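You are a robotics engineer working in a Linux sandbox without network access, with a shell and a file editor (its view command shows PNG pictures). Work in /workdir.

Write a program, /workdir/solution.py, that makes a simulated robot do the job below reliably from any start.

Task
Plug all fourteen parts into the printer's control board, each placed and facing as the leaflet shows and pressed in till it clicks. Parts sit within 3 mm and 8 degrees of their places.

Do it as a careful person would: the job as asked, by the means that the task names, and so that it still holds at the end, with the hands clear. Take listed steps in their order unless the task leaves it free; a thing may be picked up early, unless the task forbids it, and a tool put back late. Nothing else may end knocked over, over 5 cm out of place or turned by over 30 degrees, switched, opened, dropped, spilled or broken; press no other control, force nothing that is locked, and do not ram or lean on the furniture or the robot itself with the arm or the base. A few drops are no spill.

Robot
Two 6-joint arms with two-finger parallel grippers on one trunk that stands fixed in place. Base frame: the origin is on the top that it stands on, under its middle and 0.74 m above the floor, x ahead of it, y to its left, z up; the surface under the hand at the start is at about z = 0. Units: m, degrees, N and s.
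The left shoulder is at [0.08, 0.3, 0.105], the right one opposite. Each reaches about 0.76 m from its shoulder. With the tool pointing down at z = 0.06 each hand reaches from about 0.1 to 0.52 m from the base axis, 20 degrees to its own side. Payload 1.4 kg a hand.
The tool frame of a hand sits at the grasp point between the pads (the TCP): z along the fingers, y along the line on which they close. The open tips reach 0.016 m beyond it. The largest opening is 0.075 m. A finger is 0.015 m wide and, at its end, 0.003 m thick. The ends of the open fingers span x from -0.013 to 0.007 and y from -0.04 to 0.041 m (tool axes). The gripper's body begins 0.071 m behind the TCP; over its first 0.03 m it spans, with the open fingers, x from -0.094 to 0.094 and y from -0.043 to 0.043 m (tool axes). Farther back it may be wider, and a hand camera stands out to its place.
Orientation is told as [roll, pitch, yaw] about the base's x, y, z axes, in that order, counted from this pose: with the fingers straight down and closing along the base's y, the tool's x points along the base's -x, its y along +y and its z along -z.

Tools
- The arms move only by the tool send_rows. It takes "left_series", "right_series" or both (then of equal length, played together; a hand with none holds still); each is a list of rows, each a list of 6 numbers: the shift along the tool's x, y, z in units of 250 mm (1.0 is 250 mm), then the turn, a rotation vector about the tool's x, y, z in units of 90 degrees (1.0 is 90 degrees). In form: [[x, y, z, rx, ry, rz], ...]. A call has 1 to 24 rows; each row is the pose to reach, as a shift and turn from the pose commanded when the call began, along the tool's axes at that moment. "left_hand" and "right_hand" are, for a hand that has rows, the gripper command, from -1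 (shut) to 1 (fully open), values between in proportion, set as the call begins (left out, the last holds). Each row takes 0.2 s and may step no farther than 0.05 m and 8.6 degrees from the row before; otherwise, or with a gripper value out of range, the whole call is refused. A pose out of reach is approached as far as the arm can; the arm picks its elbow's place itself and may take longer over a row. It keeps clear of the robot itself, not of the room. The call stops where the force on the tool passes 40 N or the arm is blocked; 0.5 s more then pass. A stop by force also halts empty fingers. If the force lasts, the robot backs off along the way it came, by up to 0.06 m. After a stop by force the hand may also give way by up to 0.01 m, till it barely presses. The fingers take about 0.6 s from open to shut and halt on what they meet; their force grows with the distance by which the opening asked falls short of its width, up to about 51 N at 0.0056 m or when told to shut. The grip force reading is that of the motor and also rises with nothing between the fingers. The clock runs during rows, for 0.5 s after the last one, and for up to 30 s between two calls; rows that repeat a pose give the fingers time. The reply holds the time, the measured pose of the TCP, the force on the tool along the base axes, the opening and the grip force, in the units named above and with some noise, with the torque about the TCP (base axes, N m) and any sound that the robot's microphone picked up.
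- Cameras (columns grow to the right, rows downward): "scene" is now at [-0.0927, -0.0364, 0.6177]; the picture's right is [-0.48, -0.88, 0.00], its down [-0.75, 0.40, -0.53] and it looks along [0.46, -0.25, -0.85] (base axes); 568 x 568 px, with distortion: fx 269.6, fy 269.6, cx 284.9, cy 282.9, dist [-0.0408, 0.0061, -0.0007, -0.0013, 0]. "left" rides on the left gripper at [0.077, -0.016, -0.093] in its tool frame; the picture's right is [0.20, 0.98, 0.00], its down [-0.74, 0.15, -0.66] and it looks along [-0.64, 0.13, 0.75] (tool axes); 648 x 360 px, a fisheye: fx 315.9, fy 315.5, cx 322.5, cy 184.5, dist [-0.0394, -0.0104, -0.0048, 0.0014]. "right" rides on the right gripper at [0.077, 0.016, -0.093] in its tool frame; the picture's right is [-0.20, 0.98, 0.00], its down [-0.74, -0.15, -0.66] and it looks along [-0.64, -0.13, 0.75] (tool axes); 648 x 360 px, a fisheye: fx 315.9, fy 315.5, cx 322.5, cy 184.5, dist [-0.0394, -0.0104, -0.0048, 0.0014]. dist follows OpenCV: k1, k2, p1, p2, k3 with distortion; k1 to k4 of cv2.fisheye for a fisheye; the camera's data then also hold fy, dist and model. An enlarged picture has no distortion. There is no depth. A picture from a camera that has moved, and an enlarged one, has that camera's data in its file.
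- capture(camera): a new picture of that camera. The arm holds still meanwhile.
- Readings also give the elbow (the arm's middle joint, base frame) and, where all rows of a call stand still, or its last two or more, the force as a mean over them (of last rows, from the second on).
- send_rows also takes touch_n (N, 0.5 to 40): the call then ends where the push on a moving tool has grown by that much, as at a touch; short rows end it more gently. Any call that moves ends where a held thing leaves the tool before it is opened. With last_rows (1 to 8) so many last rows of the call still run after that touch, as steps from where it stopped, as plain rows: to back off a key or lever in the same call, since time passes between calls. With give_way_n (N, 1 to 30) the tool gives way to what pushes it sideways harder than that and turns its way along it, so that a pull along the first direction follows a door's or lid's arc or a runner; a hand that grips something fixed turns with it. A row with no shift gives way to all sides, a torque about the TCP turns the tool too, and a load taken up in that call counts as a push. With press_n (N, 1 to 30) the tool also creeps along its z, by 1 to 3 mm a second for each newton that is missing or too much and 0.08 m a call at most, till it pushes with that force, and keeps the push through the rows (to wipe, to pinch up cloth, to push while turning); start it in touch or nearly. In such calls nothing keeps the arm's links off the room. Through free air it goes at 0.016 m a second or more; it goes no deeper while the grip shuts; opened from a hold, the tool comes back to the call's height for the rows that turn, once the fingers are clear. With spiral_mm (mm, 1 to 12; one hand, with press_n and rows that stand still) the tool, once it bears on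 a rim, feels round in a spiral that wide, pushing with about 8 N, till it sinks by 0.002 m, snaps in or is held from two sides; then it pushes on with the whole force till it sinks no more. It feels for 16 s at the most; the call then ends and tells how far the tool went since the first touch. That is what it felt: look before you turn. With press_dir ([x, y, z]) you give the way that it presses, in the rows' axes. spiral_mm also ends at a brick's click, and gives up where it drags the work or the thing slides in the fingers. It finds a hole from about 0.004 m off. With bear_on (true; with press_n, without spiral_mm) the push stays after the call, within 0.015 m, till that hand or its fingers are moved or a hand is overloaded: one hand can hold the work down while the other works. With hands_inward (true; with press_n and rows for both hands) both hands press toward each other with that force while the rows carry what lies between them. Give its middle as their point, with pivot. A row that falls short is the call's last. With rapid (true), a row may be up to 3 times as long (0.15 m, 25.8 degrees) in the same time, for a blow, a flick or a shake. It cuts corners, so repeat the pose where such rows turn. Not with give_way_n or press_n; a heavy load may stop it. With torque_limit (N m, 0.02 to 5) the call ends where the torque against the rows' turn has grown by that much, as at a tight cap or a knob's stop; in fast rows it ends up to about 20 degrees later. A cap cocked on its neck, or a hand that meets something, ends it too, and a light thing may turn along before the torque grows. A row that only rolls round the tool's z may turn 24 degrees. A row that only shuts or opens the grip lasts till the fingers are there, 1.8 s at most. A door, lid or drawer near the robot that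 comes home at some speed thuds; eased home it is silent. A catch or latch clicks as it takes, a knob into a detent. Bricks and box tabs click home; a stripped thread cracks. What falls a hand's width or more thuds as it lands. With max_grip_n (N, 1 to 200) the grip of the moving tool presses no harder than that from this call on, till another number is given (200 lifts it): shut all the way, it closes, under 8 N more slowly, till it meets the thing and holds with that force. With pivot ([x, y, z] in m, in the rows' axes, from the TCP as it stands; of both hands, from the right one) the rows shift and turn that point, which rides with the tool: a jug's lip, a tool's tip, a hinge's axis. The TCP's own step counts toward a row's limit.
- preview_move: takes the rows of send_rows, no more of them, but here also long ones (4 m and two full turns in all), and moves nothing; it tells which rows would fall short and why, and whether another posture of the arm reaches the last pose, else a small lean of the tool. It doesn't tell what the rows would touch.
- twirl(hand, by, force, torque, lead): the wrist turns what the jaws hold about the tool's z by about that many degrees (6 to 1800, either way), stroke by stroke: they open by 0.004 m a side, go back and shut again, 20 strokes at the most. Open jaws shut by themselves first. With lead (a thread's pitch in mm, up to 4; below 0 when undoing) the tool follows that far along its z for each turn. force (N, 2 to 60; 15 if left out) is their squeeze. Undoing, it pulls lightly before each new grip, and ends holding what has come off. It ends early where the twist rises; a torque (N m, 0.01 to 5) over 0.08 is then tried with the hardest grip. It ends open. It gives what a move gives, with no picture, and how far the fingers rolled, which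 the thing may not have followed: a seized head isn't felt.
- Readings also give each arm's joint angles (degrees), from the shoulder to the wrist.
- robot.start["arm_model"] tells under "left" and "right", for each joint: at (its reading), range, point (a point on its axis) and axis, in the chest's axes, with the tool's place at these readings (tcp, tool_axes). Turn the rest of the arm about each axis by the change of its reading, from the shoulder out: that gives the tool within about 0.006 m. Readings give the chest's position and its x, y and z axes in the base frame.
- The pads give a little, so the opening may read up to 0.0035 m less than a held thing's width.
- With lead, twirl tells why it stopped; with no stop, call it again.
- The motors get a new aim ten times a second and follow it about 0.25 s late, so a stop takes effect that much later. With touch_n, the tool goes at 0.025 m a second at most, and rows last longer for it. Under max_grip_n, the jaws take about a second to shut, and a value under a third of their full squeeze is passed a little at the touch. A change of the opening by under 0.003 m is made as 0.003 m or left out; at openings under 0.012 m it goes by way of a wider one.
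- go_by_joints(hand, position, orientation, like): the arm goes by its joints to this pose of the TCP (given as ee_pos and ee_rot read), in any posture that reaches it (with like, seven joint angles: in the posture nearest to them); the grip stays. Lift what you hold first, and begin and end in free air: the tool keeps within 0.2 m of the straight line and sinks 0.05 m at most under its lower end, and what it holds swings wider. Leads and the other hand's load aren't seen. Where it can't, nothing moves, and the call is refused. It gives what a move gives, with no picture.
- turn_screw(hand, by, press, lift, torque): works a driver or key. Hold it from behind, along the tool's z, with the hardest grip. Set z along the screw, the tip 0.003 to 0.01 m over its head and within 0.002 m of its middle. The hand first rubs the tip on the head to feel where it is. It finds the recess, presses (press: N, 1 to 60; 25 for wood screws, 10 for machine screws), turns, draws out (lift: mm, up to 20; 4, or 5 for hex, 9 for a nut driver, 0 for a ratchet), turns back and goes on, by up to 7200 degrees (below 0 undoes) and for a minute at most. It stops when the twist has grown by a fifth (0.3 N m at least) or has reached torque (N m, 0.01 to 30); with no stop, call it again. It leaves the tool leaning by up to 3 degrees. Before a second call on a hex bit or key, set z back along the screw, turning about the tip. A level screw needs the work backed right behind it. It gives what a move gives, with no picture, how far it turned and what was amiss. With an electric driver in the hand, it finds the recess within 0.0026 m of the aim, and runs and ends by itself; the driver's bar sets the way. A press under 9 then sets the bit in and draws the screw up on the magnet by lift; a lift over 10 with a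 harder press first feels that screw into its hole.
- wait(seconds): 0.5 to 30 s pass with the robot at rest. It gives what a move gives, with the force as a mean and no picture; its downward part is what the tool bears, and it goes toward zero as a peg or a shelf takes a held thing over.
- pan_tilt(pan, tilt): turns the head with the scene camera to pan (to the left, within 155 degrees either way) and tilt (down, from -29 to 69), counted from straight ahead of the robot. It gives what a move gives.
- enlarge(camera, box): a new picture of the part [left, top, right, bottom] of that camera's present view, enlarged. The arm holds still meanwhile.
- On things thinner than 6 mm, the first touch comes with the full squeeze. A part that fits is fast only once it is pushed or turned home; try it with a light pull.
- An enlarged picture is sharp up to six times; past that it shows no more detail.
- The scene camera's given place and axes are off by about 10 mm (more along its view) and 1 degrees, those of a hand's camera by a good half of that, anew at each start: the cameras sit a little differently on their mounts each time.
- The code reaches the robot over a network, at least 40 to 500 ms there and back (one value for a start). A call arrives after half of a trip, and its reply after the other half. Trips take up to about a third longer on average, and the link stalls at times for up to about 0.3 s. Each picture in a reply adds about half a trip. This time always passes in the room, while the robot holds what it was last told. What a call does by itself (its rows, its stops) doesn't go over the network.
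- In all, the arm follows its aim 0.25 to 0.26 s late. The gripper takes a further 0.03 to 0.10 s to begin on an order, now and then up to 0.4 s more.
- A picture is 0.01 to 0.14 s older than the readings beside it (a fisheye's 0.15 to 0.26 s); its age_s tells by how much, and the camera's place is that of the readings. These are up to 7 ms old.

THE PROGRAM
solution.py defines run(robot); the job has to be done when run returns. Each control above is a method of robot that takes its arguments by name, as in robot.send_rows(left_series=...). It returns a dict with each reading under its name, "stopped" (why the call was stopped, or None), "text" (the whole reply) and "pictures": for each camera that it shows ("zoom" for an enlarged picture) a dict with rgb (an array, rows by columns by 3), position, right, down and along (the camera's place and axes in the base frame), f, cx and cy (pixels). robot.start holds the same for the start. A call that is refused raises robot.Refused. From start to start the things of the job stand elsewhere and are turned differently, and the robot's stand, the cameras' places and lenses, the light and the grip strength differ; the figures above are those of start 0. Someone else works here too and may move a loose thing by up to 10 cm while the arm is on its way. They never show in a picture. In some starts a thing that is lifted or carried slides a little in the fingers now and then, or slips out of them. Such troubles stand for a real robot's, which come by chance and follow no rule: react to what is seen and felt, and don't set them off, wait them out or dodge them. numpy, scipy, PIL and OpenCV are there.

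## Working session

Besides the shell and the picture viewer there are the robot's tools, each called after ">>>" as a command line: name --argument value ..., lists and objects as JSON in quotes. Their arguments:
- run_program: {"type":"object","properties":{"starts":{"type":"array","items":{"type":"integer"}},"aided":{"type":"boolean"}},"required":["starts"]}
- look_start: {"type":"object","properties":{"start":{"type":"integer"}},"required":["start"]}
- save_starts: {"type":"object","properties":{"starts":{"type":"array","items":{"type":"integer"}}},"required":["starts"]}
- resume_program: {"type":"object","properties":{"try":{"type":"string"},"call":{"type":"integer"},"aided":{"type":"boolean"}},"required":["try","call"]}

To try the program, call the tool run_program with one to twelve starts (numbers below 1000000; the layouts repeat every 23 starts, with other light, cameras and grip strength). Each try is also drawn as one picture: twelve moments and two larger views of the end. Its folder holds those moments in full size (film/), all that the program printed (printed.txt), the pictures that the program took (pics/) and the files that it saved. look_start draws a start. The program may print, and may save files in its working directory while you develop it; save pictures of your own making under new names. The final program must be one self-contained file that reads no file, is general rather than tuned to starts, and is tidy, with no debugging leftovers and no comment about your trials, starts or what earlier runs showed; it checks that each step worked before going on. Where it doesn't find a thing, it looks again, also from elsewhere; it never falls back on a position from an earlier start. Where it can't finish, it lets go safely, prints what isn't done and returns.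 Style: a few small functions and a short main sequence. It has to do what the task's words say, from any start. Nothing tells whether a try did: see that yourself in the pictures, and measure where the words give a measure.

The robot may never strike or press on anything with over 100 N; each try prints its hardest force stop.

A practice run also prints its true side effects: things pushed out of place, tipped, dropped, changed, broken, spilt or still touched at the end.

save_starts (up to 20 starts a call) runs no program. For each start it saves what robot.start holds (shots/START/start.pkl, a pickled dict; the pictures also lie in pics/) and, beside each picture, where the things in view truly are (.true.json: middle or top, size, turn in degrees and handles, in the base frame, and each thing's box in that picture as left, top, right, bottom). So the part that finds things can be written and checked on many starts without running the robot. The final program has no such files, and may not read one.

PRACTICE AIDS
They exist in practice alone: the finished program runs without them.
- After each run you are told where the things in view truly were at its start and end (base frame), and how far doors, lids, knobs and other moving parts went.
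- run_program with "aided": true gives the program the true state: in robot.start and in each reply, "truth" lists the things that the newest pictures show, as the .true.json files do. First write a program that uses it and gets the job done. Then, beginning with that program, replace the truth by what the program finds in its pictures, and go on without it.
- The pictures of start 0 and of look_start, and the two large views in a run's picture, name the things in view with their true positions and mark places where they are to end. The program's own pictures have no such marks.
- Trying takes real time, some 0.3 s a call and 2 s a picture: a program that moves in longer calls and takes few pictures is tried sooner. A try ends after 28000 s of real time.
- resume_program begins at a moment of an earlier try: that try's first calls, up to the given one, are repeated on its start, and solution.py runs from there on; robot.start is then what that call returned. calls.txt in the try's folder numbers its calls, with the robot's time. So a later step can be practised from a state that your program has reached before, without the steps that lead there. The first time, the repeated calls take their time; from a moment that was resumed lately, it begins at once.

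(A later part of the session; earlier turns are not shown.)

```bash
cd /workdir && cat src/a_geometry.py src/b_vision.py
```

```text
"""Plug the fourteen parts into the printer's control board.

Lengths are in mm. The world frame lies on the table under the middle of the board's case,
with x away from the robot. A part's frame lies under its middle, with its front toward -y.
"""
from collections import Counter, namedtuple
from contextlib import suppress
from functools import cache
from itertools import product

import cv2
import numpy as np
from scipy.optimize import least_squares
from scipy.spatial import ConvexHull


# ---------------------------------------------------------------- geometry

SIGNS = np.array(list(product((-1, 1), repeat=3)))
CORNERS = list(product((-1, 1), repeat=2))
UP = np.array([0, 0, 1.0])
DOWN = np.diag([-1.0, 1.0, -1.0])
DEGREE = np.radians(1)
UNITS = np.repeat([1, DEGREE], 3)
norm = np.linalg.norm


def unit(v):
    return v / (norm(v, axis=-1, keepdims=True) + 1e-12)


def pose(R=np.eye(3), p=(0, 0, 0)):
    T = np.eye(4)
    T[:3, :3], T[:3, 3] = R, p
    return T


def shift(p):
    return pose(p=p)


def inv(T):
    return pose(T[:3, :3].T, -T[:3, :3].T @ T[:3, 3])


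def place(T, points):
    return points @ T[:3, :3].T + T[:3, 3]


def turn(vector):
    return cv2.Rodrigues(np.array(vector, float))[0]


def spin(axis, degrees):
    return turn(np.eye(3)[axis] * np.radians(degrees))


def turn_of(T):
    return cv2.Rodrigues(np.array(T[:3, :3]))[0].ravel()


def angle(A, B):
    return np.degrees(np.arccos(np.clip(((A[:3, :3] * B[:3, :3]).sum() - 1) / 2, -1, 1)))


def nudge(x, about=np.zeros(3)):
    """The pose that turns by x[3:] about a point and shifts by x[:3]."""
    R = turn(x[3:])
    return pose(R, about - R @ about + x[:3])


def offset(T, about=np.zeros(3)):
    """The inverse of nudge."""
    return np.r_[place(T, about) - about, turn_of(T)]


def facing(z):
    x = unit(np.cross([0, 1, 0] if abs(unit(z)[1]) < 0.95 else [1, 0, 0], z))
    return np.stack([x, np.cross(unit(z), x), unit(z)], 1)


def grid(*axes):
    return np.stack(np.meshgrid(*axes, indexing="ij"), -1).reshape(-1, len(axes)).astype(float)


# ---------------------------------------------------------------- colours

# The streak that each colour makes in (log red/green, log blue/green), and its width.
HUES = dict(
    mat=((-0.26, 0.21), (-0.33, 0.28), 0.035), grey=((0, 0.01), (-0.01, -0.05), 0.05),
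    pcb=((-0.22, -0.11), (-0.55, -0.3), 0.045), green=((-0.45, -0.35), (-0.95, -0.72), 0.05),
    blue=((-0.3, 0.48), (-0.7, 0.95), 0.12), purple=((0.2, 0.5), (0.6, 1.1), 0.13),
    yellow=((0.08, -0.38), (0.3, -1.9), 0.08), orange=((0.45, -0.15), (0.8, -1.15), 0.1),
    red=((0.75, 0.02), (1.5, 0.2), 0.11), pink=((0.6, 0.24), (1.05, 0.42), 0.07),
    teal=((-0.5, 0.05), (-1.6, 0.03), 0.07))
COLOURS = list(HUES) + ["black", "white", "steel", "gold", "air"]
CODE = {name: k for k, name in enumerate(COLOURS)}


def chroma(rgb):
    logs = np.log(rgb + 6)
    return np.stack([logs[..., 0] - logs[..., 1], logs[..., 2] - logs[..., 1]], -1)


@cache
def colour_table():
    cells = grid(np.arange(-2, 2, 0.025), np.arange(-2, 2, 0.025), np.arange(1, 17) ** 2)
    ab, top = cells[:, :2] + 0.0125, cells[:, 2]
    odds = []
    for first, last, width in HUES.values():
        along = np.subtract(last, first)
        near = first + np.clip((ab - first) @ along / (along @ along), 0, 1)[:, None] * along
        var = width ** 2 + (2 / (top + 6)) ** 2
        odds.append((1 + ((ab - near) ** 2).sum(1) / var / 5) ** -3.5 / var ** 0.5 / (var ** 0.5 + norm(along) / 4))
    p = dict(zip(HUES, odds / np.sum(odds, 0)))
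    grey, dark = p["grey"], np.clip((40 - top) / 20, 0, 1)
    p.update(black=np.maximum(dark, grey * np.clip((160 - top) / 60, 0, 1)), grey=np.maximum(grey, dark),
             white=grey * np.clip((top - 25) / 40, 0, 1), steel=np.maximum(grey, 0.25),
             gold=np.maximum(p["yellow"], 0.4 * np.maximum(grey, dark)),
             air=np.maximum(dark, p["mat"] + p["pcb"] + grey))
    return np.stack([p[name] for name in COLOURS], -1).astype(np.float32).reshape(160, 160, 16, -1)


def likeness(rgb):
    """How well, from 0 to 1, each pixel goes with each of COLOURS."""
    ab = np.clip(chroma(rgb) * 40 + 80, 0, 159).astype(int)
    level = np.clip(np.sqrt(rgb.max(-1)) - 0.5, 0, 15).astype(int)
    return colour_table()[ab[..., 0], ab[..., 1], level]


def white_balance(rgb):
    """The gains that make the room, which is mostly grey, neutral."""
    pixels = cv2.GaussianBlur(rgb.astype(np.float32), (0, 0), 1.5).reshape(-1, 3)
    ab = chroma(pixels[(pixels.max(1) > 50) & (pixels.max(1) < 245)])
    grey = np.array([0.03, -0.06])
    for reach in (0.2, 0.2, 0.12, 0.08, 0.05):
        grey = np.median(ab[norm(ab - grey, axis=1) < reach], 0)
    return np.exp([-grey[0], 0, -grey[1]]).astype(np.float32)


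# ---------------------------------------------------------------- shapes

class Shape:
    """Coloured convex solids, with points along their edges."""

    def __init__(self, solids, step=1.0):
        planes, points, along = [], [], []
        for _, v in solids:
            faces = ConvexHull(v).equations
            faces = faces[np.unique(faces.round(5) + 0.0, axis=0, return_index=True)[1]]
            planes.append(faces)
            on = (abs(v @ faces[:, :3].T + faces[:, 3]) < 1e-4).astype(int)
            for i, j in zip(*np.nonzero(np.triu(on @ on.T >= 2, 1))):
                length = norm(v[j] - v[i])
                n = round(length / (step if length < 100 else 2 * step))
                points += [v[i] + (v[j] - v[i]) * (k + 0.5) / n for k in range(n)]
                along += [(v[j] - v[i]) / length] * n
        most = np.arange(max(map(len, planes)))
        self.planes = np.array([p[most % len(p)] for p in planes], np.float32)
        self.points, self.along = np.array(points), np.array(along)
        self.colour = np.array([CODE[c] for c, _ in solids] + [CODE["air"]])
        self.corners = [v for _, v in solids]
        self.bounds = np.array([(v.min(0), v.max(0)) for v in self.corners])
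        self.size = self.bounds[:, 1].max(0) - self.bounds[:, 0].min(0)
        self.centre = self.bounds[:, 0].min(0) + self.size / 2
        self.radius = norm(self.size) / 2

    def cast(self, eye, rays):
        """The colour, distance and normal of what each ray meets first."""
        middle = self.bounds.mean(1) - eye
        ball = (np.diff(self.bounds, axis=1)[:, 0] ** 2).sum(1) / 4
        r, k = np.nonzero((middle ** 2).sum(1) - (rays @ middle.T) ** 2 < ball)
        slope = np.einsum("ijk,ik->ij", self.planes[k, :, :3], rays[r].astype(np.float32)) + 1e-12
        t = -(self.planes[..., :3] @ eye.astype(np.float32) + self.planes[..., 3])[k] / slope
        entry = np.where(slope < 0, t, -np.inf)
        near = entry.max(1)
        hit = np.nonzero((near > 0) & (near <= np.where(slope > 0, t, np.inf).min(1)))[0]
        hit = hit[np.argsort(-near[hit])]
        solid, far, normal = np.full(len(rays), -1), np.full(len(rays), np.inf), np.zeros((len(rays), 3))
        solid[r[hit]], far[r[hit]] = k[hit], near[hit]
        normal[r[hit]] = self.planes[k[hit], entry[hit].argmax(1), :3]
        return self.colour[solid], far, normal


def block(colour, x, y, z0, z1, sx, sy, bevel=0):
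    half = np.array([sx, sy, z1 - z0]) / 2
    insets = bevel * (1 - np.eye(3)) if bevel else [0]
    return colour, np.vstack([SIGNS * (half - inset) for inset in insets]) + (x, y, (z0 + z1) / 2)


def rounded(colour, x, y, z0, z1, sx, sy, r):
    return colour, np.array([(x + a * (sx / 2 - r + r * np.cos(t)), y + b * (sy / 2 - r + r * np.sin(t)), z)
                             for a, b in CORNERS for t in np.radians([0, 30, 60, 90]) for z in (z0, z1)])


def disc(colour, x, y, z0, z1, r, n=12):
    return colour, np.array([(x + r * np.cos(t), y + r * np.sin(t), z)
                             for t in np.arange(n) * 2 * np.pi / n for z in (z0, z1)])


def wall(colour, x, y, z0, z1, axis, inner, length):
    """A socket's wall with its lead-in; inner is the signed place of its inner face."""
    profile = [(0, z0), (2.4, z0), (2.4, z1), (1.2, z1), (0, z1 - 2)]
    v = np.array([(inner + np.sign(inner) * a, b, z) for a, z in profile for b in (-length / 2, length / 2)])
    return colour, v[:, [axis, 1 - axis, 2]] + (x, y, 0)


def socket(colour, x, y, z0, z1, sx, sy, front=None):
    a, b = sx / 2 + 0.5, sy / 2 + 0.5
    return [wall(front or colour, x, y, z0, z1, 0, -a, 2 * b + 4.8), wall(colour, x, y, z0, z1, 0, a, 2 * b + 4.8),
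            wall(colour, x, y, z0, z1, 1, -b, 2 * a), wall(colour, x, y, z0, z1, 1, b, 2 * a),
            block("grey", x, y, z0, z0 + 0.3, 2 * a, 2 * b)]


class Kind(Shape):
    """A kind of part: its shape, its own colour, its symmetry and how deep it plugs in."""

    def __init__(self, name, mark, folds, depth, solids):
        super().__init__(solids)
        self.name, self.mark, self.depth = name, CODE[mark], depth
        self.turns = [pose(spin(2, 360 * k / folds)) for k in range(folds)]
        self.colours = np.unique(self.colour[:-1])


def fuse(colour):
    return Kind(colour + " fuse", colour, 2, 7, [
        block(colour, 0, 0, 6.4, 17, 18.6, 4.9, 0.6), block(colour, 0, 0, 16.4, 18.9, 19.2, 5.5, 0.6),
        *[block("steel", x, 0, 0, 6.4, 5.3, 0.7) for x in (-4.7, 4.7)]])


DRIVER = Kind("stepper driver", "blue", 1, 6, [
    block("purple", 0, 0, 8.5, 10.1, 14.8, 20.3), block("yellow", 0, -8.65, 8.5, 12.5, 14.8, 3.1, 0.3),
    block("blue", 0, 1.1, 10.1, 13.1, 13.8, 13.7),
    *[block("blue", 3.1 * k, 1.1, 12.8, 24, 1.1, 13.7) for k in range(-2, 3)],
    *[block("black", x, 0, 6, 8.5, 2.2, 20.3) for x in (-6.35, 6.35)],
    *[block("gold", x, 2.54 * (k - 3.5), 0, 6, 0.7, 0.7) for x in (-6.35, 6.35) for k in range(8)]])
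RELAY = Kind("heater relay", "orange", 2, 7, [
    block("orange", 0, 0, 6, 30, 15.5, 22.8, 1), block("black", 0, 0, 4.8, 7, 16, 23, 0.3),
    *[block("gold", 4.9 * a, 7 * b, 0, 4.8, 0.6, 4.9) for a, b in CORNERS]])
FUSES = [fuse(colour) for colour in ("red", "blue", "yellow")]
FAN = Kind("board fan", "black", 4, 5.5, [
    rounded("black", 0, 0, 0, 10, 40, 40, 3), disc("white", 0, 0, 5, 10.2, 6.5, 16)])
TERMINAL = Kind("terminal block", "green", 1, 7, [
    block("green", 0, 0, 0, 18, 22, 14, 1),
    *[disc("steel", 5.08 * (k - 1.5), -1.5, 17, 18.8, 1.9, 8) for k in range(4)],
    *[block("black", 5.08 * (k - 1.5), -7, 7, 11, 3.2, 0.3) for k in range(4)]])
CARD = Kind("wireless card", "teal", 1, 7, [
    block("black", 0, 0, 0, 8, 24, 5.8, 0.4), block("teal", 0, 1, 8, 34, 22, 1.6),
    block("steel", 0, -0.9, 10, 24, 16, 2.2, 0.5)])
STICK = Kind("firmware stick", "pink", 2, 10, [
    rounded("pink", 0, 0, 12, 42, 18, 9, 3), block("steel", 0, 0, 0, 12, 12, 4.5)])

MAT, PCB = 8, 23.5
# The leaflet's steps in their order: the part, and its place on the board.
STEPS = [(kind, pose(spin(2, -90), (x, y, PCB + z))) for kind, x, y, z in [
    *[(DRIVER, 42, 76 - 30 * k, 0) for k in range(5)], (RELAY, 42, -81, 0),
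    *[(kind, -3, 78 - 36 * k, 0) for k, kind in enumerate(FUSES)], (FAN, -3, -56, 9.4),
    (TERMINAL, -47, 72, 0), (TERMINAL, -47, 26, 0), (CARD, -47, -22, 0), (STICK, -47, -72, 0)]]
# The floors of the holders that keep the thin parts upright.
SLOTS = [(15, 170 + 45 * k, 9.9) for k in range(3)]
STOCK = [(kind, pose(spin(2, -90), at)) for kind, at in
         [(CARD, (10, -170, 9.9)), (STICK, (-45, -170, 9.9)), (FAN, (10, -255, 15))]]
HOLDERS = {CARD: [(10, -170, 9.9)], STICK: [*SLOTS, (-45, -170, 9.9)], **{kind: SLOTS for kind in FUSES}}


def bench_solids():
    """The mat with the case, the empty board, the foam strip and the holders."""
    solids = [rounded("mat", 40, 0, 6.5, MAT, 279.6, 659.6, 11), block("pcb", 0, 0, PCB - 1.6, PCB, 136, 200),
              block("grey", 0, 0, MAT, 11, 147, 211), block("grey", 75.3, 215, MAT, 13, 40, 190),
              block("grey", -3, -56, PCB, PCB + 1.7, 19.3, 19.3)]
    for s in (-1, 1):
        solids += [block("grey", 74.5 * s, 0, MAT, PCB + 3, 3.2, 204),
                   block("grey", 0, 106.5 * s, MAT, PCB + 3, 140, 3.2)]
    plugs = {DRIVER: ("black", 20.3, 15), RELAY: ("black", 23, 16), TERMINAL: ("green", 14, 22),
             CARD: ("black", 5.8, 24), STICK: ("steel", 4.5, 12),
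             **{kind: (COLOURS[kind.mark], 5.4, 19) for kind in FUSES}}
    for kind, seat in STEPS:
        if kind is not FAN:
            colour, sx, sy = plugs[kind]
            solids += socket(colour, *seat[:2, 3], PCB, PCB + kind.depth, sx, sy, "yellow" if kind is DRIVER else None)
    solids += [disc("steel", 63, 61 - 30 * k, PCB, PCB + 5.4, 3.1) for k in range(5)]
    for a, b in CORNERS:
        solids += [block("white", -3 + 17.9 * a, -56 + 17.9 * b, PCB, PCB + 9.4, 9.8, 9.8),
                   wall("white", -3, -56 + 17.4 * b, PCB + 9.4, PCB + 14.9, 0, 20.5 * a, 10.9),
                   wall("white", -3 + 17.4 * a, -56, PCB + 9.4, PCB + 14.9, 1, 20.5 * b, 10.9)]
    for x, y, top, sx, sy in [*[(15, 170 + 45 * k, 17, 5.6, 19.4) for k in range(3)],
                              (10, -170, 16.5, 6.2, 24.2), (-45, -170, 19.3, 4.7, 12.2)]:
        solids += socket("white", x, y, 9.6, top, sx, sy) + [block("white", x, y, MAT, 9.6, sx + 15.8, sy + 15.8)]
    return solids + [block("white", 10 + x, -255, MAT, 15, 5, 30) for x in (-12, 12)]


BENCH = Shape(bench_solids(), 3)
# A finger's sections: z, near x, far x, the set-back of its inner face, its thickness.
FINGER = np.array([(15.7, 5.3, -5.6, 0, 2.8), (4.1, 5.3, -15.9, 0, 5), (-11.5, 5.8, -29, 0.8, 7.7),
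                   (-35.3, 6.4, -50.1, 2.3, 17.5), (-55.6, 9.3, -71.7, 3.8, 24)])


@cache
def fingers(opening):
    rings = [[[(x, side * (opening / 2 + y), z) for x in (near, far) for y in (inner, outer)]
              for z, near, far, inner, outer in FINGER] for side in (-1, 1)]
    return Shape([("black", np.vstack(ring[k:k + 2])) for ring in rings for k in range(4)], 1.5)


# ---------------------------------------------------------------- pictures

class Picture:
    """A picture, its camera's pose in the world, and the known shapes that it may show."""

    def __init__(self, data, gains, camera=None, things=()):
        self.rgb = cv2.GaussianBlur(data["rgb"].astype(np.float32), (0, 0), 0.7) * gains
        self.size = np.array(self.rgb.shape[1::-1])
        self.f = np.array([data["f"], data.get("fy", data["f"])])
        self.middle = np.array([data["cx"], data["cy"]])
        self.dist, self.fisheye = data.get("dist"), data.get("model") == "fisheye"
        u, _, vt = np.linalg.svd(np.array([data["right"], data["down"], data["along"]]).T)
        self.told = pose(u @ vt, np.array(data["position"]) * 1000)
        self.camera, self.things = self.told if camera is None else camera, list(things)

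    def project(self, points, camera=None):
        X = place(inv(self.camera if camera is None else camera), points)
        xy, k = X[..., :2], self.dist
        if self.fisheye:
            t = np.arctan2(norm(xy, axis=-1, keepdims=True), X[..., 2:])
            xy = unit(xy) * t * np.polyval([*k[3::-1], 1], np.minimum(t * t, 1.7))
        else:
            xy = xy / np.maximum(X[..., 2:], 1e-3)
            if k is not None:
                r2 = np.minimum((xy * xy).sum(-1, keepdims=True), 4)
                xy = xy * (1 + r2 * (k[0] + r2 * k[1]) + 2 * (xy @ [k[3], k[2]])[..., None]) + r2 * [k[3], k[2]]
        return xy * self.f + self.middle

    def holds(self, uv):
        """Which pixels lie in the picture, and in a fisheye's bright circle."""
        inside = ((uv > 2) & (uv < self.size - 3)).all(-1)
        return inside & (norm((uv - self.middle) / self.f, axis=-1) < 0.95) if self.fisheye else inside

    def read(self, uv):
        flat = uv.reshape(-1, uv.shape[-2], 2).astype(np.float32)
        rgb = cv2.remap(self.rgb, flat, None, cv2.INTER_LINEAR, borderMode=cv2.BORDER_REPLICATE)
        return rgb.reshape(uv.shape[:-1] + (3,))

    def behind(self, points):
        """The known colour along the ray through each point, and the distance of what can hide a part."""
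        eye = self.camera[:3, 3]
        rays, colour = unit(points - eye), np.full(len(points), CODE["grey"])
        depth, cover = np.full((2, len(points)), np.inf)
        for shape, T in self.things:
            c, far, _ = shape.cast(place(inv(T), eye), rays @ T[:3, :3])
            colour, depth = np.where(far < depth, c, colour), np.minimum(far, depth)
            cover = np.where(np.isin(c, (CODE["mat"], CODE["pcb"])), cover, np.minimum(far, cover))
        return colour, cover

    def box(self, centre, radius):
        """The square of the picture that holds a ball."""
        half = np.clip(radius * self.f[0] / norm(centre - self.camera[:3, 3]), 50, self.size.min() / 2)
        middle = np.clip(self.project(centre), half, self.size - half)
        return [round(v) for v in (*middle - half, *middle + half)]


def outline(picture, shape, T):
    """The shape's edge points that show, with the way across each edge and the colours to both sides."""
    eye = place(inv(T), picture.camera[:3, 3])
    k = np.nonzero(picture.holds(picture.project(place(T, shape.points))))[0]
    ray = shape.points[k] - eye
    across, far = unit(np.cross(shape.along[k], ray)), norm(ray, axis=1)
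    (ca, da, na), (cb, db, nb) = (shape.cast(eye, unit(ray + s * across)) for s in (0.15, -0.15))
    ok = (abs(np.minimum(da, db) - far) < 0.9) & ((ca != cb) | ((na * nb).sum(1) < 0.8))
    k, across, far, ca, cb = k[ok], across[ok], far[ok], ca[ok], cb[ok]
    for s in (-0.4, 0.4):
        ok = picture.behind(place(T, shape.points[k] + s * across))[1] > far - 0.5
        k, across, far, ca, cb = k[ok], across[ok], far[ok], ca[ok], cb[ok]
    return k, across, ca, cb


def edge_terms(picture, shape, T, edges, reach):
    """Look up to reach mm across each edge for it: the normal equations of the pose, and the share found."""
    k, across, ca, cb = edges
    pins = (ca == CODE["gold"]) | (cb == CODE["gold"])
    pixel = norm(place(T, shape.centre) - picture.camera[:3, 3]) / picture.f[0]
    use = (ca != cb) & ~pins if reach > 0.7 or pixel > 0.4 else np.ones(len(k), bool)
    if use.sum() < 5:
        return np.zeros((6, 6)), np.zeros(6), 0
    P, across, along, ca, cb = shape.points[k[use]], across[use], shape.along[k[use]], ca[use], cb[use]
    uv = picture.project(place(T, P))
    G = np.stack([picture.project(place(T, P + e)) - uv for e in np.eye(3) / 100], -1) * 100
    t = unit((G @ along[..., None])[..., 0])
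    n = t[:, ::-1] * [1, -1]
    scale = ((G @ across[..., None])[..., 0] * n).sum(1)
    n, scale = n * np.sign(scale)[:, None], abs(scale) + 1e-6
    span = np.maximum(reach * scale, 1.8)[:, None]
    step = np.maximum(span / 10, 0.7)
    at = np.arange(-13, 14) * step
    line = sum(picture.read((uv + t * step * s)[:, None] + n[:, None] * at[..., None]) for s in (-1, 0, 1)) / 3
    jump = norm(line[:, 3:-1] - line[:, 1:-3], axis=2) / (line[:, 3:-1] + line[:, 1:-3] + 40).mean(2)
    like, rows, at = likeness(line), np.arange(len(P)), at[:, 3:-3]
    a, b = like[rows, :, ca], like[rows, :, cb]
    a, b = np.where((ca == CODE["air"])[:, None], np.maximum(a, 1 - b), a), np.where(
        (cb == CODE["air"])[:, None], np.maximum(b, 1 - a), b)
    fits = (np.maximum(a[:, 5:-1], a[:, 6:]) + 0.03) * (np.maximum(b[:, 1:-5], b[:, :-6]) + 0.03)
    peaks = (jump[:, 1:-1] >= jump[:, 2:]) & (jump[:, 1:-1] > jump[:, :-2]) & (abs(at) <= span + 0.1)
    score = np.sqrt(jump[:, 1:-1]) * peaks * fits * np.exp(-1.4 * (at / span) ** 2)
    j = score.argmax(1)
    g0, g1, g2 = jump[rows, j], jump[rows, j + 1], jump[rows, j + 2]
    found = np.minimum(g1 / 0.15, 1) * np.minimum(fits[rows, j] * 2, 1) * (score[rows, j] > 0)
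    miss = (at[rows, j] + step[:, 0] * np.clip((g0 - g2) / np.minimum(g0 - 2 * g1 + g2, -1e-6), -1, 1) / 2) / scale
    found /= 1 + (miss / np.maximum(0.5 / scale, 0.3 * reach)) ** 2
    J = np.einsum("ij,ijk->ik", n, G) / scale[:, None]
    J = np.hstack([J, np.cross(P - shape.centre, J)])
    w = found / np.maximum(0.4 + reach / 2, 1.5 / scale) ** 2
    return J.T @ (J * w[:, None]), J.T @ (w * miss), found.mean()


def fit(pictures, shape, T, reaches, doubt=(4, 30)):
    """Fit a pose to the edges; doubt is that of T, in mm and degrees. Returns pose, information and match."""
    start, prior = T, np.diag((np.repeat(doubt, 6 // len(doubt)) * UNITS) ** -2.0)
    for reach in reaches:
        edges = [outline(p, shape, T) for p in pictures]
        for _ in range(3):
            A, b, match = map(sum, zip(*[edge_terms(p, shape, T, e, reach) for p, e in zip(pictures, edges)]))
            pull = prior @ offset(inv(T) @ start, shape.centre)
            T = T @ nudge(1.2 * np.linalg.solve(A + 2 * prior, b + pull), shape.centre)
    return T, A, match / len(pictures)


def evidence(picture, kind, centre, n, cell):
    """On a grid that faces the camera: how much more each pixel goes with the part than with what lies behind."""
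    axes = facing(centre - picture.camera[:3, 3])
    side = (np.arange(n) - (n - 1) / 2) * cell
    points = centre + grid(side, side)[:, ::-1] @ axes[:, :2].T
    uv = picture.project(points)
    like = likeness(picture.read(uv.reshape(n, n, 2))).reshape(n * n, -1)
    colour, cover = picture.behind(points)
    other = np.maximum(like[np.arange(n * n), colour], 0.3 * like[:, -1])
    odds = np.log(like[:, kind.colours] + 0.03) - np.log(other[:, None] + 0.06)
    return axes, points, odds * picture.holds(uv)[:, None], cover


def rate(pictures, kind, T):
    """The evidence for the part at this pose and the area that shows of it, in mm2 a picture."""
    total, cell = np.zeros(2), kind.radius / 32
    for picture in pictures:
        _, points, odds, cover = evidence(picture, kind, place(T, kind.centre), 66, cell)
        eye = picture.camera[:3, 3]
        colour, far, _ = kind.cast(place(inv(T), eye), unit(points - eye) @ T[:3, :3])
        shows = (colour[:, None] == kind.colours) & (far < cover + 0.5)[:, None]
        total += (odds * shows).sum(), shows.sum()
    return total * cell ** 2 / len(pictures)


CELLS = 24


@cache
def templates(kind):
    """The part's colours as seen from all round."""
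    k = np.arange(300) + 0.5
    z, a = 1 - k / 150, k * np.pi * (3 - 5 ** 0.5)
    views = np.array([facing(d) for d in np.stack([np.cos(a) * np.sqrt(1 - z * z), np.sin(a) * np.sqrt(1 - z * z), z], 1)])
    side = (np.arange(2 * CELLS) - CELLS + 0.5) * kind.radius / CELLS
    rays = unit(grid([200], side, side)[:, ::-1])
    masks = [kind.cast(kind.centre - 200 * view[:, 2], rays @ view.T)[0][:, None] == kind.colours for view in views]
    return views, np.reshape(masks, (300, CELLS, 2, CELLS, 2, -1)).mean((2, 4), np.float32).reshape(300, -1)


def guesses(picture, kind, centre, within, count):
    """The poses near a point whose templates go best with the picture."""
    views, masks = templates(kind)
    cell = 2 * kind.radius / CELLS
    slack = int(np.ceil(within / cell))
    n = CELLS + 2 * slack
    wide = int(n * 1.42) + 2
    axes, _, odds, cover = evidence(picture, kind, centre, 2 * wide, cell / 2)
    odds *= (cover > norm(centre - picture.camera[:3, 3]) - 5)[:, None]
    odds = odds.reshape(wide, 2, wide, 2, -1).mean((1, 3), np.float32)
    cells = grid(range(n), range(n))[:, ::-1].reshape(n, n, 2) - (n - 1) / 2
    scores = []
    for roll in range(0, 360, 10):
        uv = (cells @ spin(2, roll)[:2, :2].T + (wide - 1) / 2).astype(np.float32)
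        windows = np.lib.stride_tricks.sliding_window_view(cv2.remap(odds, uv, None, 1), (CELLS, CELLS), (0, 1))
        scores.append(windows.transpose(0, 1, 3, 4, 2).reshape(-1, masks.shape[1]) @ masks.T)
    scores, poses = np.array(scores), []
    for k in np.argsort(-scores.max(1).ravel())[:1500]:
        roll, view = divmod(k, len(views))
        rolled = axes @ spin(2, 10 * roll)
        R = rolled @ views[view].T
        if all(angle(R, T @ y) > 30 for T in poses for y in kind.turns):
            down, right = divmod(scores[roll, :, view].argmax(), 2 * slack + 1)
            poses.append(pose(R, centre + rolled[:, :2] @ [right - slack, down - slack] * cell - R @ kind.centre))
            if len(poses) == count:
                break
    return poses


def best_poses(pictures, kind, poses):
    """Fit each pose; the results as (evidence, area, pose), the best first."""
    rough = [fit(pictures, kind, T, (2.5, 1.5))[0] for T in poses]
    rough.sort(key=lambda T: -rate(pictures, kind, T)[0])
    fine = [fit(pictures, kind, T, (1.2, 0.6, 0.4))[0] for T in rough[:4]]
    return sorted([(*rate(pictures, kind, T), T) for T in fine], key=lambda result: -result[0])


def slide_bench(picture, steps):
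    """Correct the camera's pose by sliding and turning the mat's and the board's colours over the picture."""
    points = grid(np.arange(-125, 210, 14), np.arange(-355, 360, 14), [MAT])
    points[(abs(points[:, :2]) < (76, 108)).all(1), 2] = PCB
    colour = BENCH.cast(np.array([0, 0, 3000.0]), unit(points - (0, 0, 3000)))[0]
    mat, board = np.where(colour == CODE["mat"], 1, -1), np.where(colour == CODE["pcb"], 2, -1)
    like = cv2.GaussianBlur(likeness(picture.rgb)[..., [CODE["mat"], CODE["pcb"]]], (0, 0), 2)

    def score(camera):
        uv = picture.project(points, camera)
        ok = picture.holds(uv)
        seen = like[uv[ok, 1].astype(int), uv[ok, 0].astype(int)]
        return seen[:, 0] @ mat[ok] + seen[:, 1] @ board[ok]

    for step in steps:
        moves = grid(*[np.arange(-3, 4)] * 2, np.arange(-2, 3)) * step
        picture.camera = max((pose(spin(2, a / max(5, step / 2)), (x, y, 0)) @ picture.camera for x, y, a in moves), key=score)


def register(pictures, reaches, doubt):
    """Correct the pose of the pictures' camera by the bench's edges. Returns information and match."""
    T, information, match = fit(pictures, BENCH, np.eye(4), reaches, doubt)
    for picture in pictures:
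        picture.camera = inv(T) @ picture.camera
    return information, match


def spot(picture, kind, points):
    """The parts of a kind that show near these points, 2 mm apart on a level: their (evidence, area, pose)."""
    uv = picture.project(points)
    marked = (likeness(picture.read(uv))[..., kind.mark] > 0.5) & picture.holds(uv)
    if marked.any():
        known = picture.behind(points[marked])[0]
        marked[marked] = known == CODE["mat"] if kind is FAN else known != kind.mark
    width, found = int(kind.radius * 0.6) | 1, []
    amount = cv2.GaussianBlur(marked.astype(np.float32), (0, 0), width / 3)
    while amount.max() > (0.5 if kind is FAN else 0.15) and len(found) < 9:
        centre = points[np.unravel_index(amount.argmax(), amount.shape)]
        amount[norm(points - centre, axis=-1) < kind.radius * 1.2] = 0
        found.append(best_poses([picture], kind, guesses(picture, kind, centre, 9, 2))[0])
    return found


def crossing(pictures, points):
    """The point nearest to the rays from each picture's camera through its point."""
    rays = [unit(point - picture.camera[:3, 3]) for picture, point in zip(pictures, points)]
    across = [np.eye(3) * 1.005 - np.outer(ray, ray) for ray in rays]
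    return np.linalg.solve(sum(across), sum(A @ point for A, point in zip(across, points)))
```

```bash
cd /workdir && cat src/c_room.py src/d_arm.py
```

```text
# ---------------------------------------------------------------- keeping clear

def hand_points():
    """Points on the hand: x, y, z, and the side to which each goes as the fingers open."""
    points = []
    for level in (15.7, 13, 10, 7, 4, 0, -4, -8, -12, -18, -24, -30, -36, -46, -55):
        _, near, far, inner, outer = (np.interp(-level, -FINGER[:, 0], column) for column in FINGER.T)
        points += [(x, side * y, level, side) for x, y, side in grid(np.linspace(near, far, 6), (inner, outer), (-1, 1))]
    return np.vstack([points, grid(np.linspace(-96, 96, 13), np.linspace(-45, 45, 5), (-69,), (0,)),
                      grid((80, 118), (-40, 0, 40), (-86, -130), (0,)),
                      grid((-90, -44, 0), (-42, 0, 42), (-100, -135, -170, -205), (0,))])


HAND = hand_points()
PAD = np.array([0, 0, 11.0])
SPOT = np.array([500, 900])


class Room:
    """Height maps of the bench, the parts, the leaflets, the trays and the robot's stand."""

    def __init__(self, origin, parts):
        stand = [disc("grey", 0, 0, 0, 20, 55), disc("grey", 0, 0, 0, 700, 30)]
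        for y in (-300, 300):
            stand += [block("grey", 60, y, 0, 22, 76, 204), disc("grey", 65, y, 0, 150, 45)]
        trays = [block("grey", 200, y, 0, 62, 370, 250) for y in (-620, 620)]
        solids = [v - origin for _, v in stand] + [v for _, v in trays]
        solids += [place(T, v) for shape, T in [(BENCH, np.eye(4)), *parts] for v in shape.corners]
        self.height = np.zeros(2 * SPOT, np.float32)
        self.height[:] = np.maximum(np.arange(2 * SPOT[0]) - SPOT[0] - 212, 0)[:, None] * 1.4
        for v in sorted(solids, key=lambda v: v[:, 2].max()):
            hull = cv2.convexHull(np.rint(v[:, 1::-1] + SPOT[::-1]).astype(np.int32))
            cv2.fillConvexPoly(self.height, hull, float(v[:, 2].max()))
        self.origin, self.parts, self.maps = origin, parts, {}

    def under(self, points, margin):
        """The greatest height within a margin of each point; with a margin below 0, the least."""
        if margin not in self.maps:
            grow = cv2.dilate if margin > 0 else cv2.erode
            self.maps[margin] = grow(self.height, np.ones((2 * abs(margin) + 1,) * 2, np.uint8))
        cell = np.clip(np.rint(points[..., :2]).astype(int) + SPOT, 0, 2 * SPOT - 1)
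        return self.maps[margin][cell[..., 0], cell[..., 1]]

    def above(self, poses, points, margin):
        """How far these points stay above everything, at each of the poses."""
        world = points @ poses[..., :3, :3].swapaxes(-1, -2) + poses[..., None, :3, 3]
        return (world[..., 2] - self.under(world, margin)).min(-1)

    def clearance(self, tools, opening, margin):
        points = HAND[:, :3] + np.multiply.outer(np.multiply.outer(opening, HAND[:, 3]), (0, 0.5, 0))
        return self.above(tools, points, margin)

    def hides(self, eyes, target):
        """Whether anything stands between each eye and the target."""
        rays = target + (eyes - target)[:, None] * np.linspace(0.05, 1, 60)[:, None]
        return (rays[..., 2] < self.under(rays, 1)).any(1)


# ---------------------------------------------------------------- arms

# Each joint's place on the link before it, its axis, how far it is used, and its dead band.
JOINTS = [((0, 0, 0), 2), ((20, 0, 105), 1), ((0, 0, 264), 1), ((245, 0, 60), 1), ((74, 0, 0), 2), ((0, 0, 0), 0)]
LOW, HIGH = np.radians([(-140, -84, -84, -85, -84, -114), (140, 114, 80, 85, 84, 114)])
FRICTION = np.radians([0.35, 1.0, -0.9, 0.6, 0.6, 0.55])
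STIFFNESS = np.array([80, 80, 80, 10, 10, 10]) * 1000
# Dying shakes, which leave each joint in the middle of its dead band.
SHAKE, SHORT_SHAKE = (np.outer([*np.repeat(np.linspace(1.8, 0.6, n) * (-1) ** np.arange(n), 2), 0, 0], FRICTION)
                      for n in (11, 5))
FLANGE = pose(spin(1, 90), (166.3, 0, -44))
# How large the errors may be of the foot, the joints' zeros, their sag and the camera's mount.
DOUBTS = np.r_[[30, 30, 8], np.repeat([1.5, 2], [3, 6]) * DEGREE, np.array([0.01, 0.5, 0.5, 1, 1, 1]) * DEGREE,
               np.repeat([4, 0.6 * DEGREE], 3)]
LOOKS = np.array([pose(spin(2, yaw) @ spin(1, lean) @ spin(0, roll) @ DOWN)
                  for yaw, lean, roll in grid(range(0, 360, 15), range(-40, 31, 10), range(-40, 41, 20))])


class Hitch(Exception):
    """A step didn't work, so look again."""


def links(q):
    T, frames = np.eye(4), []
    for (at, axis), a in zip(JOINTS, np.moveaxis(q, -1, 0)):
        M, i, j = np.zeros(np.shape(a) + (4, 4)) + shift(at), (axis + 1) % 3, (axis + 2) % 3
        M[..., i, i], M[..., j, j], M[..., j, i], M[..., i, j] = np.cos(a), np.cos(a), np.sin(a), -np.sin(a)
        T = T @ M
        frames.append(T)
    return frames


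def forward(q):
    return links(q)[-1] @ FLANGE


@np.errstate(invalid="ignore")
def backward(T):
    """The joint angles for each pose of the tool, NaN where it is too far."""
    W = np.moveaxis(T @ inv(FLANGE), (-2, -1), (0, 1))
    q1 = np.arctan2(W[1, 3], W[0, 3])
    out, side = np.cos(q1) * W[0] + np.sin(q1) * W[1], np.cos(q1) * W[1] - np.sin(q1) * W[0]
    pitch = np.arctan2(-W[2, 0], out[0])
    x, z = out[3] - 20 - 74 * np.cos(pitch), W[2, 3] - 105 + 74 * np.sin(pitch)
    span, upper, fore = np.hypot(x, z), 264, np.hypot(245, 60)
    q2 = np.arctan2(x, z) - np.arccos((span ** 2 + upper ** 2 - fore ** 2) / (2 * span * upper))
    q3 = np.arccos((span ** 2 - upper ** 2 - fore ** 2) / (2 * upper * fore)) - np.arctan2(245, 60)
    return np.stack([q1, q2, q3, pitch - q2 - q3, np.arcsin(side[0]), np.arctan2(-side[2], side[1])], -1)


def slack(q, errors):
    """How far each joint truly is from its reading: its zero, and its sag under the hand's weight."""
    frames = links(q)
    weight = (frames[-1] @ FLANGE @ [-40, 0, -100, 1])[..., :3]
    levers = [np.cross(T[..., :3, axis], weight - T[..., :3, 3])[..., 2] for T, (_, axis) in zip(frames, JOINTS)]
    return errors[6:12] - errors[12:18] * np.stack(levers, -1) / 100


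def raised(q, degrees):
    """The posture with the forearm lifted, the hand's slope kept as far as the wrist allows."""
    lift = degrees * DEGREE
    elbow = np.clip(q[2] + 50 * DEGREE, 0, lift)
    return q + [0, (elbow - lift) / 2, -elbow, np.clip(HIGH[3] - q[3], 0, (lift + elbow) / 2), 0, 0]


def leaning(q, force):
    """How far beyond its place each joint has to aim for the tool to push with this force."""
    frames, tip = links(q), forward(q)[:3, 3]
    return np.array([np.cross(T[:3, axis], tip - T[:3, 3]) @ force for T, (_, axis) in zip(frames, JOINTS)]) / STIFFNESS


def lifted(tools, height):
    """The poses moved up, along the pads."""
    moved, y = tools.copy(), tools[..., :3, 1]
    moved[..., :3, 3] += height * unit(UP - y * y[..., 2:])
    return moved


def steps(postures):
    """The postures of the rows that lead through the given ones."""
    if np.isnan(postures).any():
        raise Hitch("out of reach")
    rows = []
    for a, b in zip(postures, postures[1:]):
        fine = np.linspace(a, b, 21)
        T = forward(fine)
        size = max(max(norm(A[:3, 3] - B[:3, 3]) / 40, angle(A, B) / 7.5) for A, B in zip(T, T[1:]))
        rows += list(np.linspace(a, b, int(size * 20) + 2)[1:])
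    return np.array(rows)


class Arm:
    """One arm, with a model of how its readings differ from where it truly is."""

    def __init__(self, robot, side, origin):
        self.robot, self.side = robot, side
        self.base = shift((60, 300 if side == "left" else -300, 0))
        self.foot, self.errors, self.sightings = shift(-origin) @ self.base, np.zeros(len(DOUBTS)), []
        self.note(robot.start)
        self.aim, self.load = self.q, np.zeros((1, 3))
        self.gains = white_balance(robot.start["pictures"][side]["rgb"])
        self.mount = inv(self.base @ forward(self.q)) @ Picture(robot.start["pictures"][side], 1).told

    def note(self, reply):
        roll, pitch, yaw = reply[self.side + "_ee_rot"]
        T = pose(spin(2, yaw) @ spin(1, pitch) @ spin(0, roll) @ DOWN, np.array(reply[self.side + "_ee_pos"]) * 1000)
        self.q, self.opening = backward(inv(self.base) @ T), reply[self.side + "_opening"] * 1000
        return reply

    def tool(self, q=None, errors=None):
        """Where the tool truly is at these readings."""
        q, errors = self.q if q is None else q, self.errors if errors is None else errors
        return self.foot @ nudge(errors[:6]) @ forward(q + slack(q, errors))

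    def lens(self, errors=None):
        """The camera's pose on the tool."""
        return nudge((self.errors if errors is None else errors)[18:]) @ self.mount

    def solve(self, T):
        """The readings that put the tool at each pose, NaN where there are none."""
        q = backward(inv(self.foot @ nudge(self.errors[:6])) @ T)
        q = q - slack(q - slack(q, self.errors), self.errors)
        return np.where(((q > LOW) & (q < HIGH)).all(-1, keepdims=True), q, np.nan)

    def picture(self, things, *ball):
        """A picture of the hand's camera, enlarged to a ball if its centre and radius are given."""
        if not ball:
            data = self.robot.capture(camera=self.side)["pictures"][self.side]
        else:
            wide = Picture(self.robot.start["pictures"][self.side], 1, self.tool() @ self.lens())
            data = self.robot.enlarge(camera=self.side, box=wide.box(*ball))["pictures"]["zoom"]
        picture = Picture(data, self.gains)
        self.q = backward(inv(self.base) @ picture.told @ inv(self.mount))
        picture.camera = self.tool() @ self.lens()
        picture.things = [(BENCH, np.eye(4)), (fingers(round(self.opening)), self.tool()), *things]
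        return picture

    def learn(self, picture, information):
        """Refit the model to all pictures in which the bench showed where the camera was."""
        spread = np.linalg.inv(information / 10 + np.eye(6) / 1e4) + np.diag(np.repeat([0.3, 0.1 * DEGREE], 3) ** 2)
        self.sightings.append((self.q, inv(picture.camera), np.linalg.inv(np.linalg.cholesky(spread))))
        q, seen, weights = map(np.array, zip(*self.sightings))

        def misfit(x):
            misses = [offset(T, BENCH.centre) for T in self.tool(q, x * DOUBTS) @ self.lens(x * DOUBTS) @ seen]
            return np.r_[np.einsum("ijk,ik->ij", weights, misses).ravel(), x]

        self.errors = least_squares(misfit, self.errors / DOUBTS, loss="soft_l1", f_scale=2, max_nfev=20).x * DOUBTS

    def send(self, postures, opening=None):
        """Lead the arm through the postures, and return what was heard."""
        rows, options, heard = steps([self.aim, *postures]), {}, ""
        if opening is not None:
            options[self.side + "_hand"] = float(np.clip(opening / 37.5 - 1, -1, 1))
        for k in range(0, len(rows), 24):
            moves = inv(forward(self.aim)) @ forward(rows[k:k + 24])
            options[self.side + "_series"] = [(offset(T) / np.repeat([250, np.pi / 2], 3)).tolist() for T in moves]
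            reply = self.note(self.robot.send_rows(**options))
            self.aim, heard = rows[k:k + 24][-1], heard + reply["text"]
            if reply["stopped"]:
                self.aim = self.q
                raise Hitch(reply["stopped"])
        return heard

    def fingers_to(self, opening):
        self.send([self.aim], opening)

    def miss(self, T):
        return place(self.tool(), PAD) - place(T, PAD)

    def glide(self, T, pace=5):
        """Go straight to a pose, each joint aiming ahead by its dead band."""
        start = self.tool(self.aim)
        move = offset(inv(start) @ T)
        shares = np.linspace(0, 1, int(max(norm(move[:3]) / pace, norm(move[3:]) / DEGREE / 3)) + 2)[1:]
        path = self.solve(np.array([start @ nudge(move * share) for share in [*shares, 1, 1, 1]]))
        self.send([*path + np.clip(6 * (path[-1] - self.aim), -abs(FRICTION), abs(FRICTION)), path[-1]])

    def settle(self, T, within):
        """Come to rest at a nearby pose in free air."""
        for trust in (1, 0.6, 0.5, 0.5):
            self.send(self.solve(T) + SHAKE)
            self.aim = self.aim + trust * (self.q - self.aim)
            if norm(self.miss(T) * [1, 1, 0.4]) < within:
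                break

    def travel(self, room, goal, opening=None, shake=SHORT_SHAKE):
        """Go to a posture, lifted on the way as far as is needed to keep the hand and its load clear."""
        def cost(way):
            tools = self.tool(way)
            clear = np.minimum(room.clearance(tools, 75, 15), room.above(tools, self.load, 15))
            return len(way) + np.clip(20 - clear, 0, 50).sum()

        ways = [steps([self.aim, *[raised(self.aim, lift)] * 2, *[raised(goal, lift)] * 2, goal])
                for lift in (3, 6, 10, 15, 22, 30)]
        self.send([*min([steps([self.aim, goal]), *ways], key=cost), goal, *goal + shake], opening)
        self.aim = self.q
        if abs(self.q - goal).max() > 6 * DEGREE:
            raise Hitch("the arm fell short")

    def views(self, room, target, away):
        """The postures from which the camera sees a point that far beyond the hand, and the ways to the camera."""
        tools = shift(target) @ LOOKS @ shift((0, 0, -away))
        q, eyes = self.solve(tools), (tools @ self.lens())[:, :3, 3]
        ok = np.nonzero(np.isfinite(q[:, 0]))[0]
        ok = ok[(room.clearance(tools[ok], 75, 8) > 10) & ~room.hides(eyes[ok], target)]
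        return q[ok], unit(eyes[ok] - target)
```

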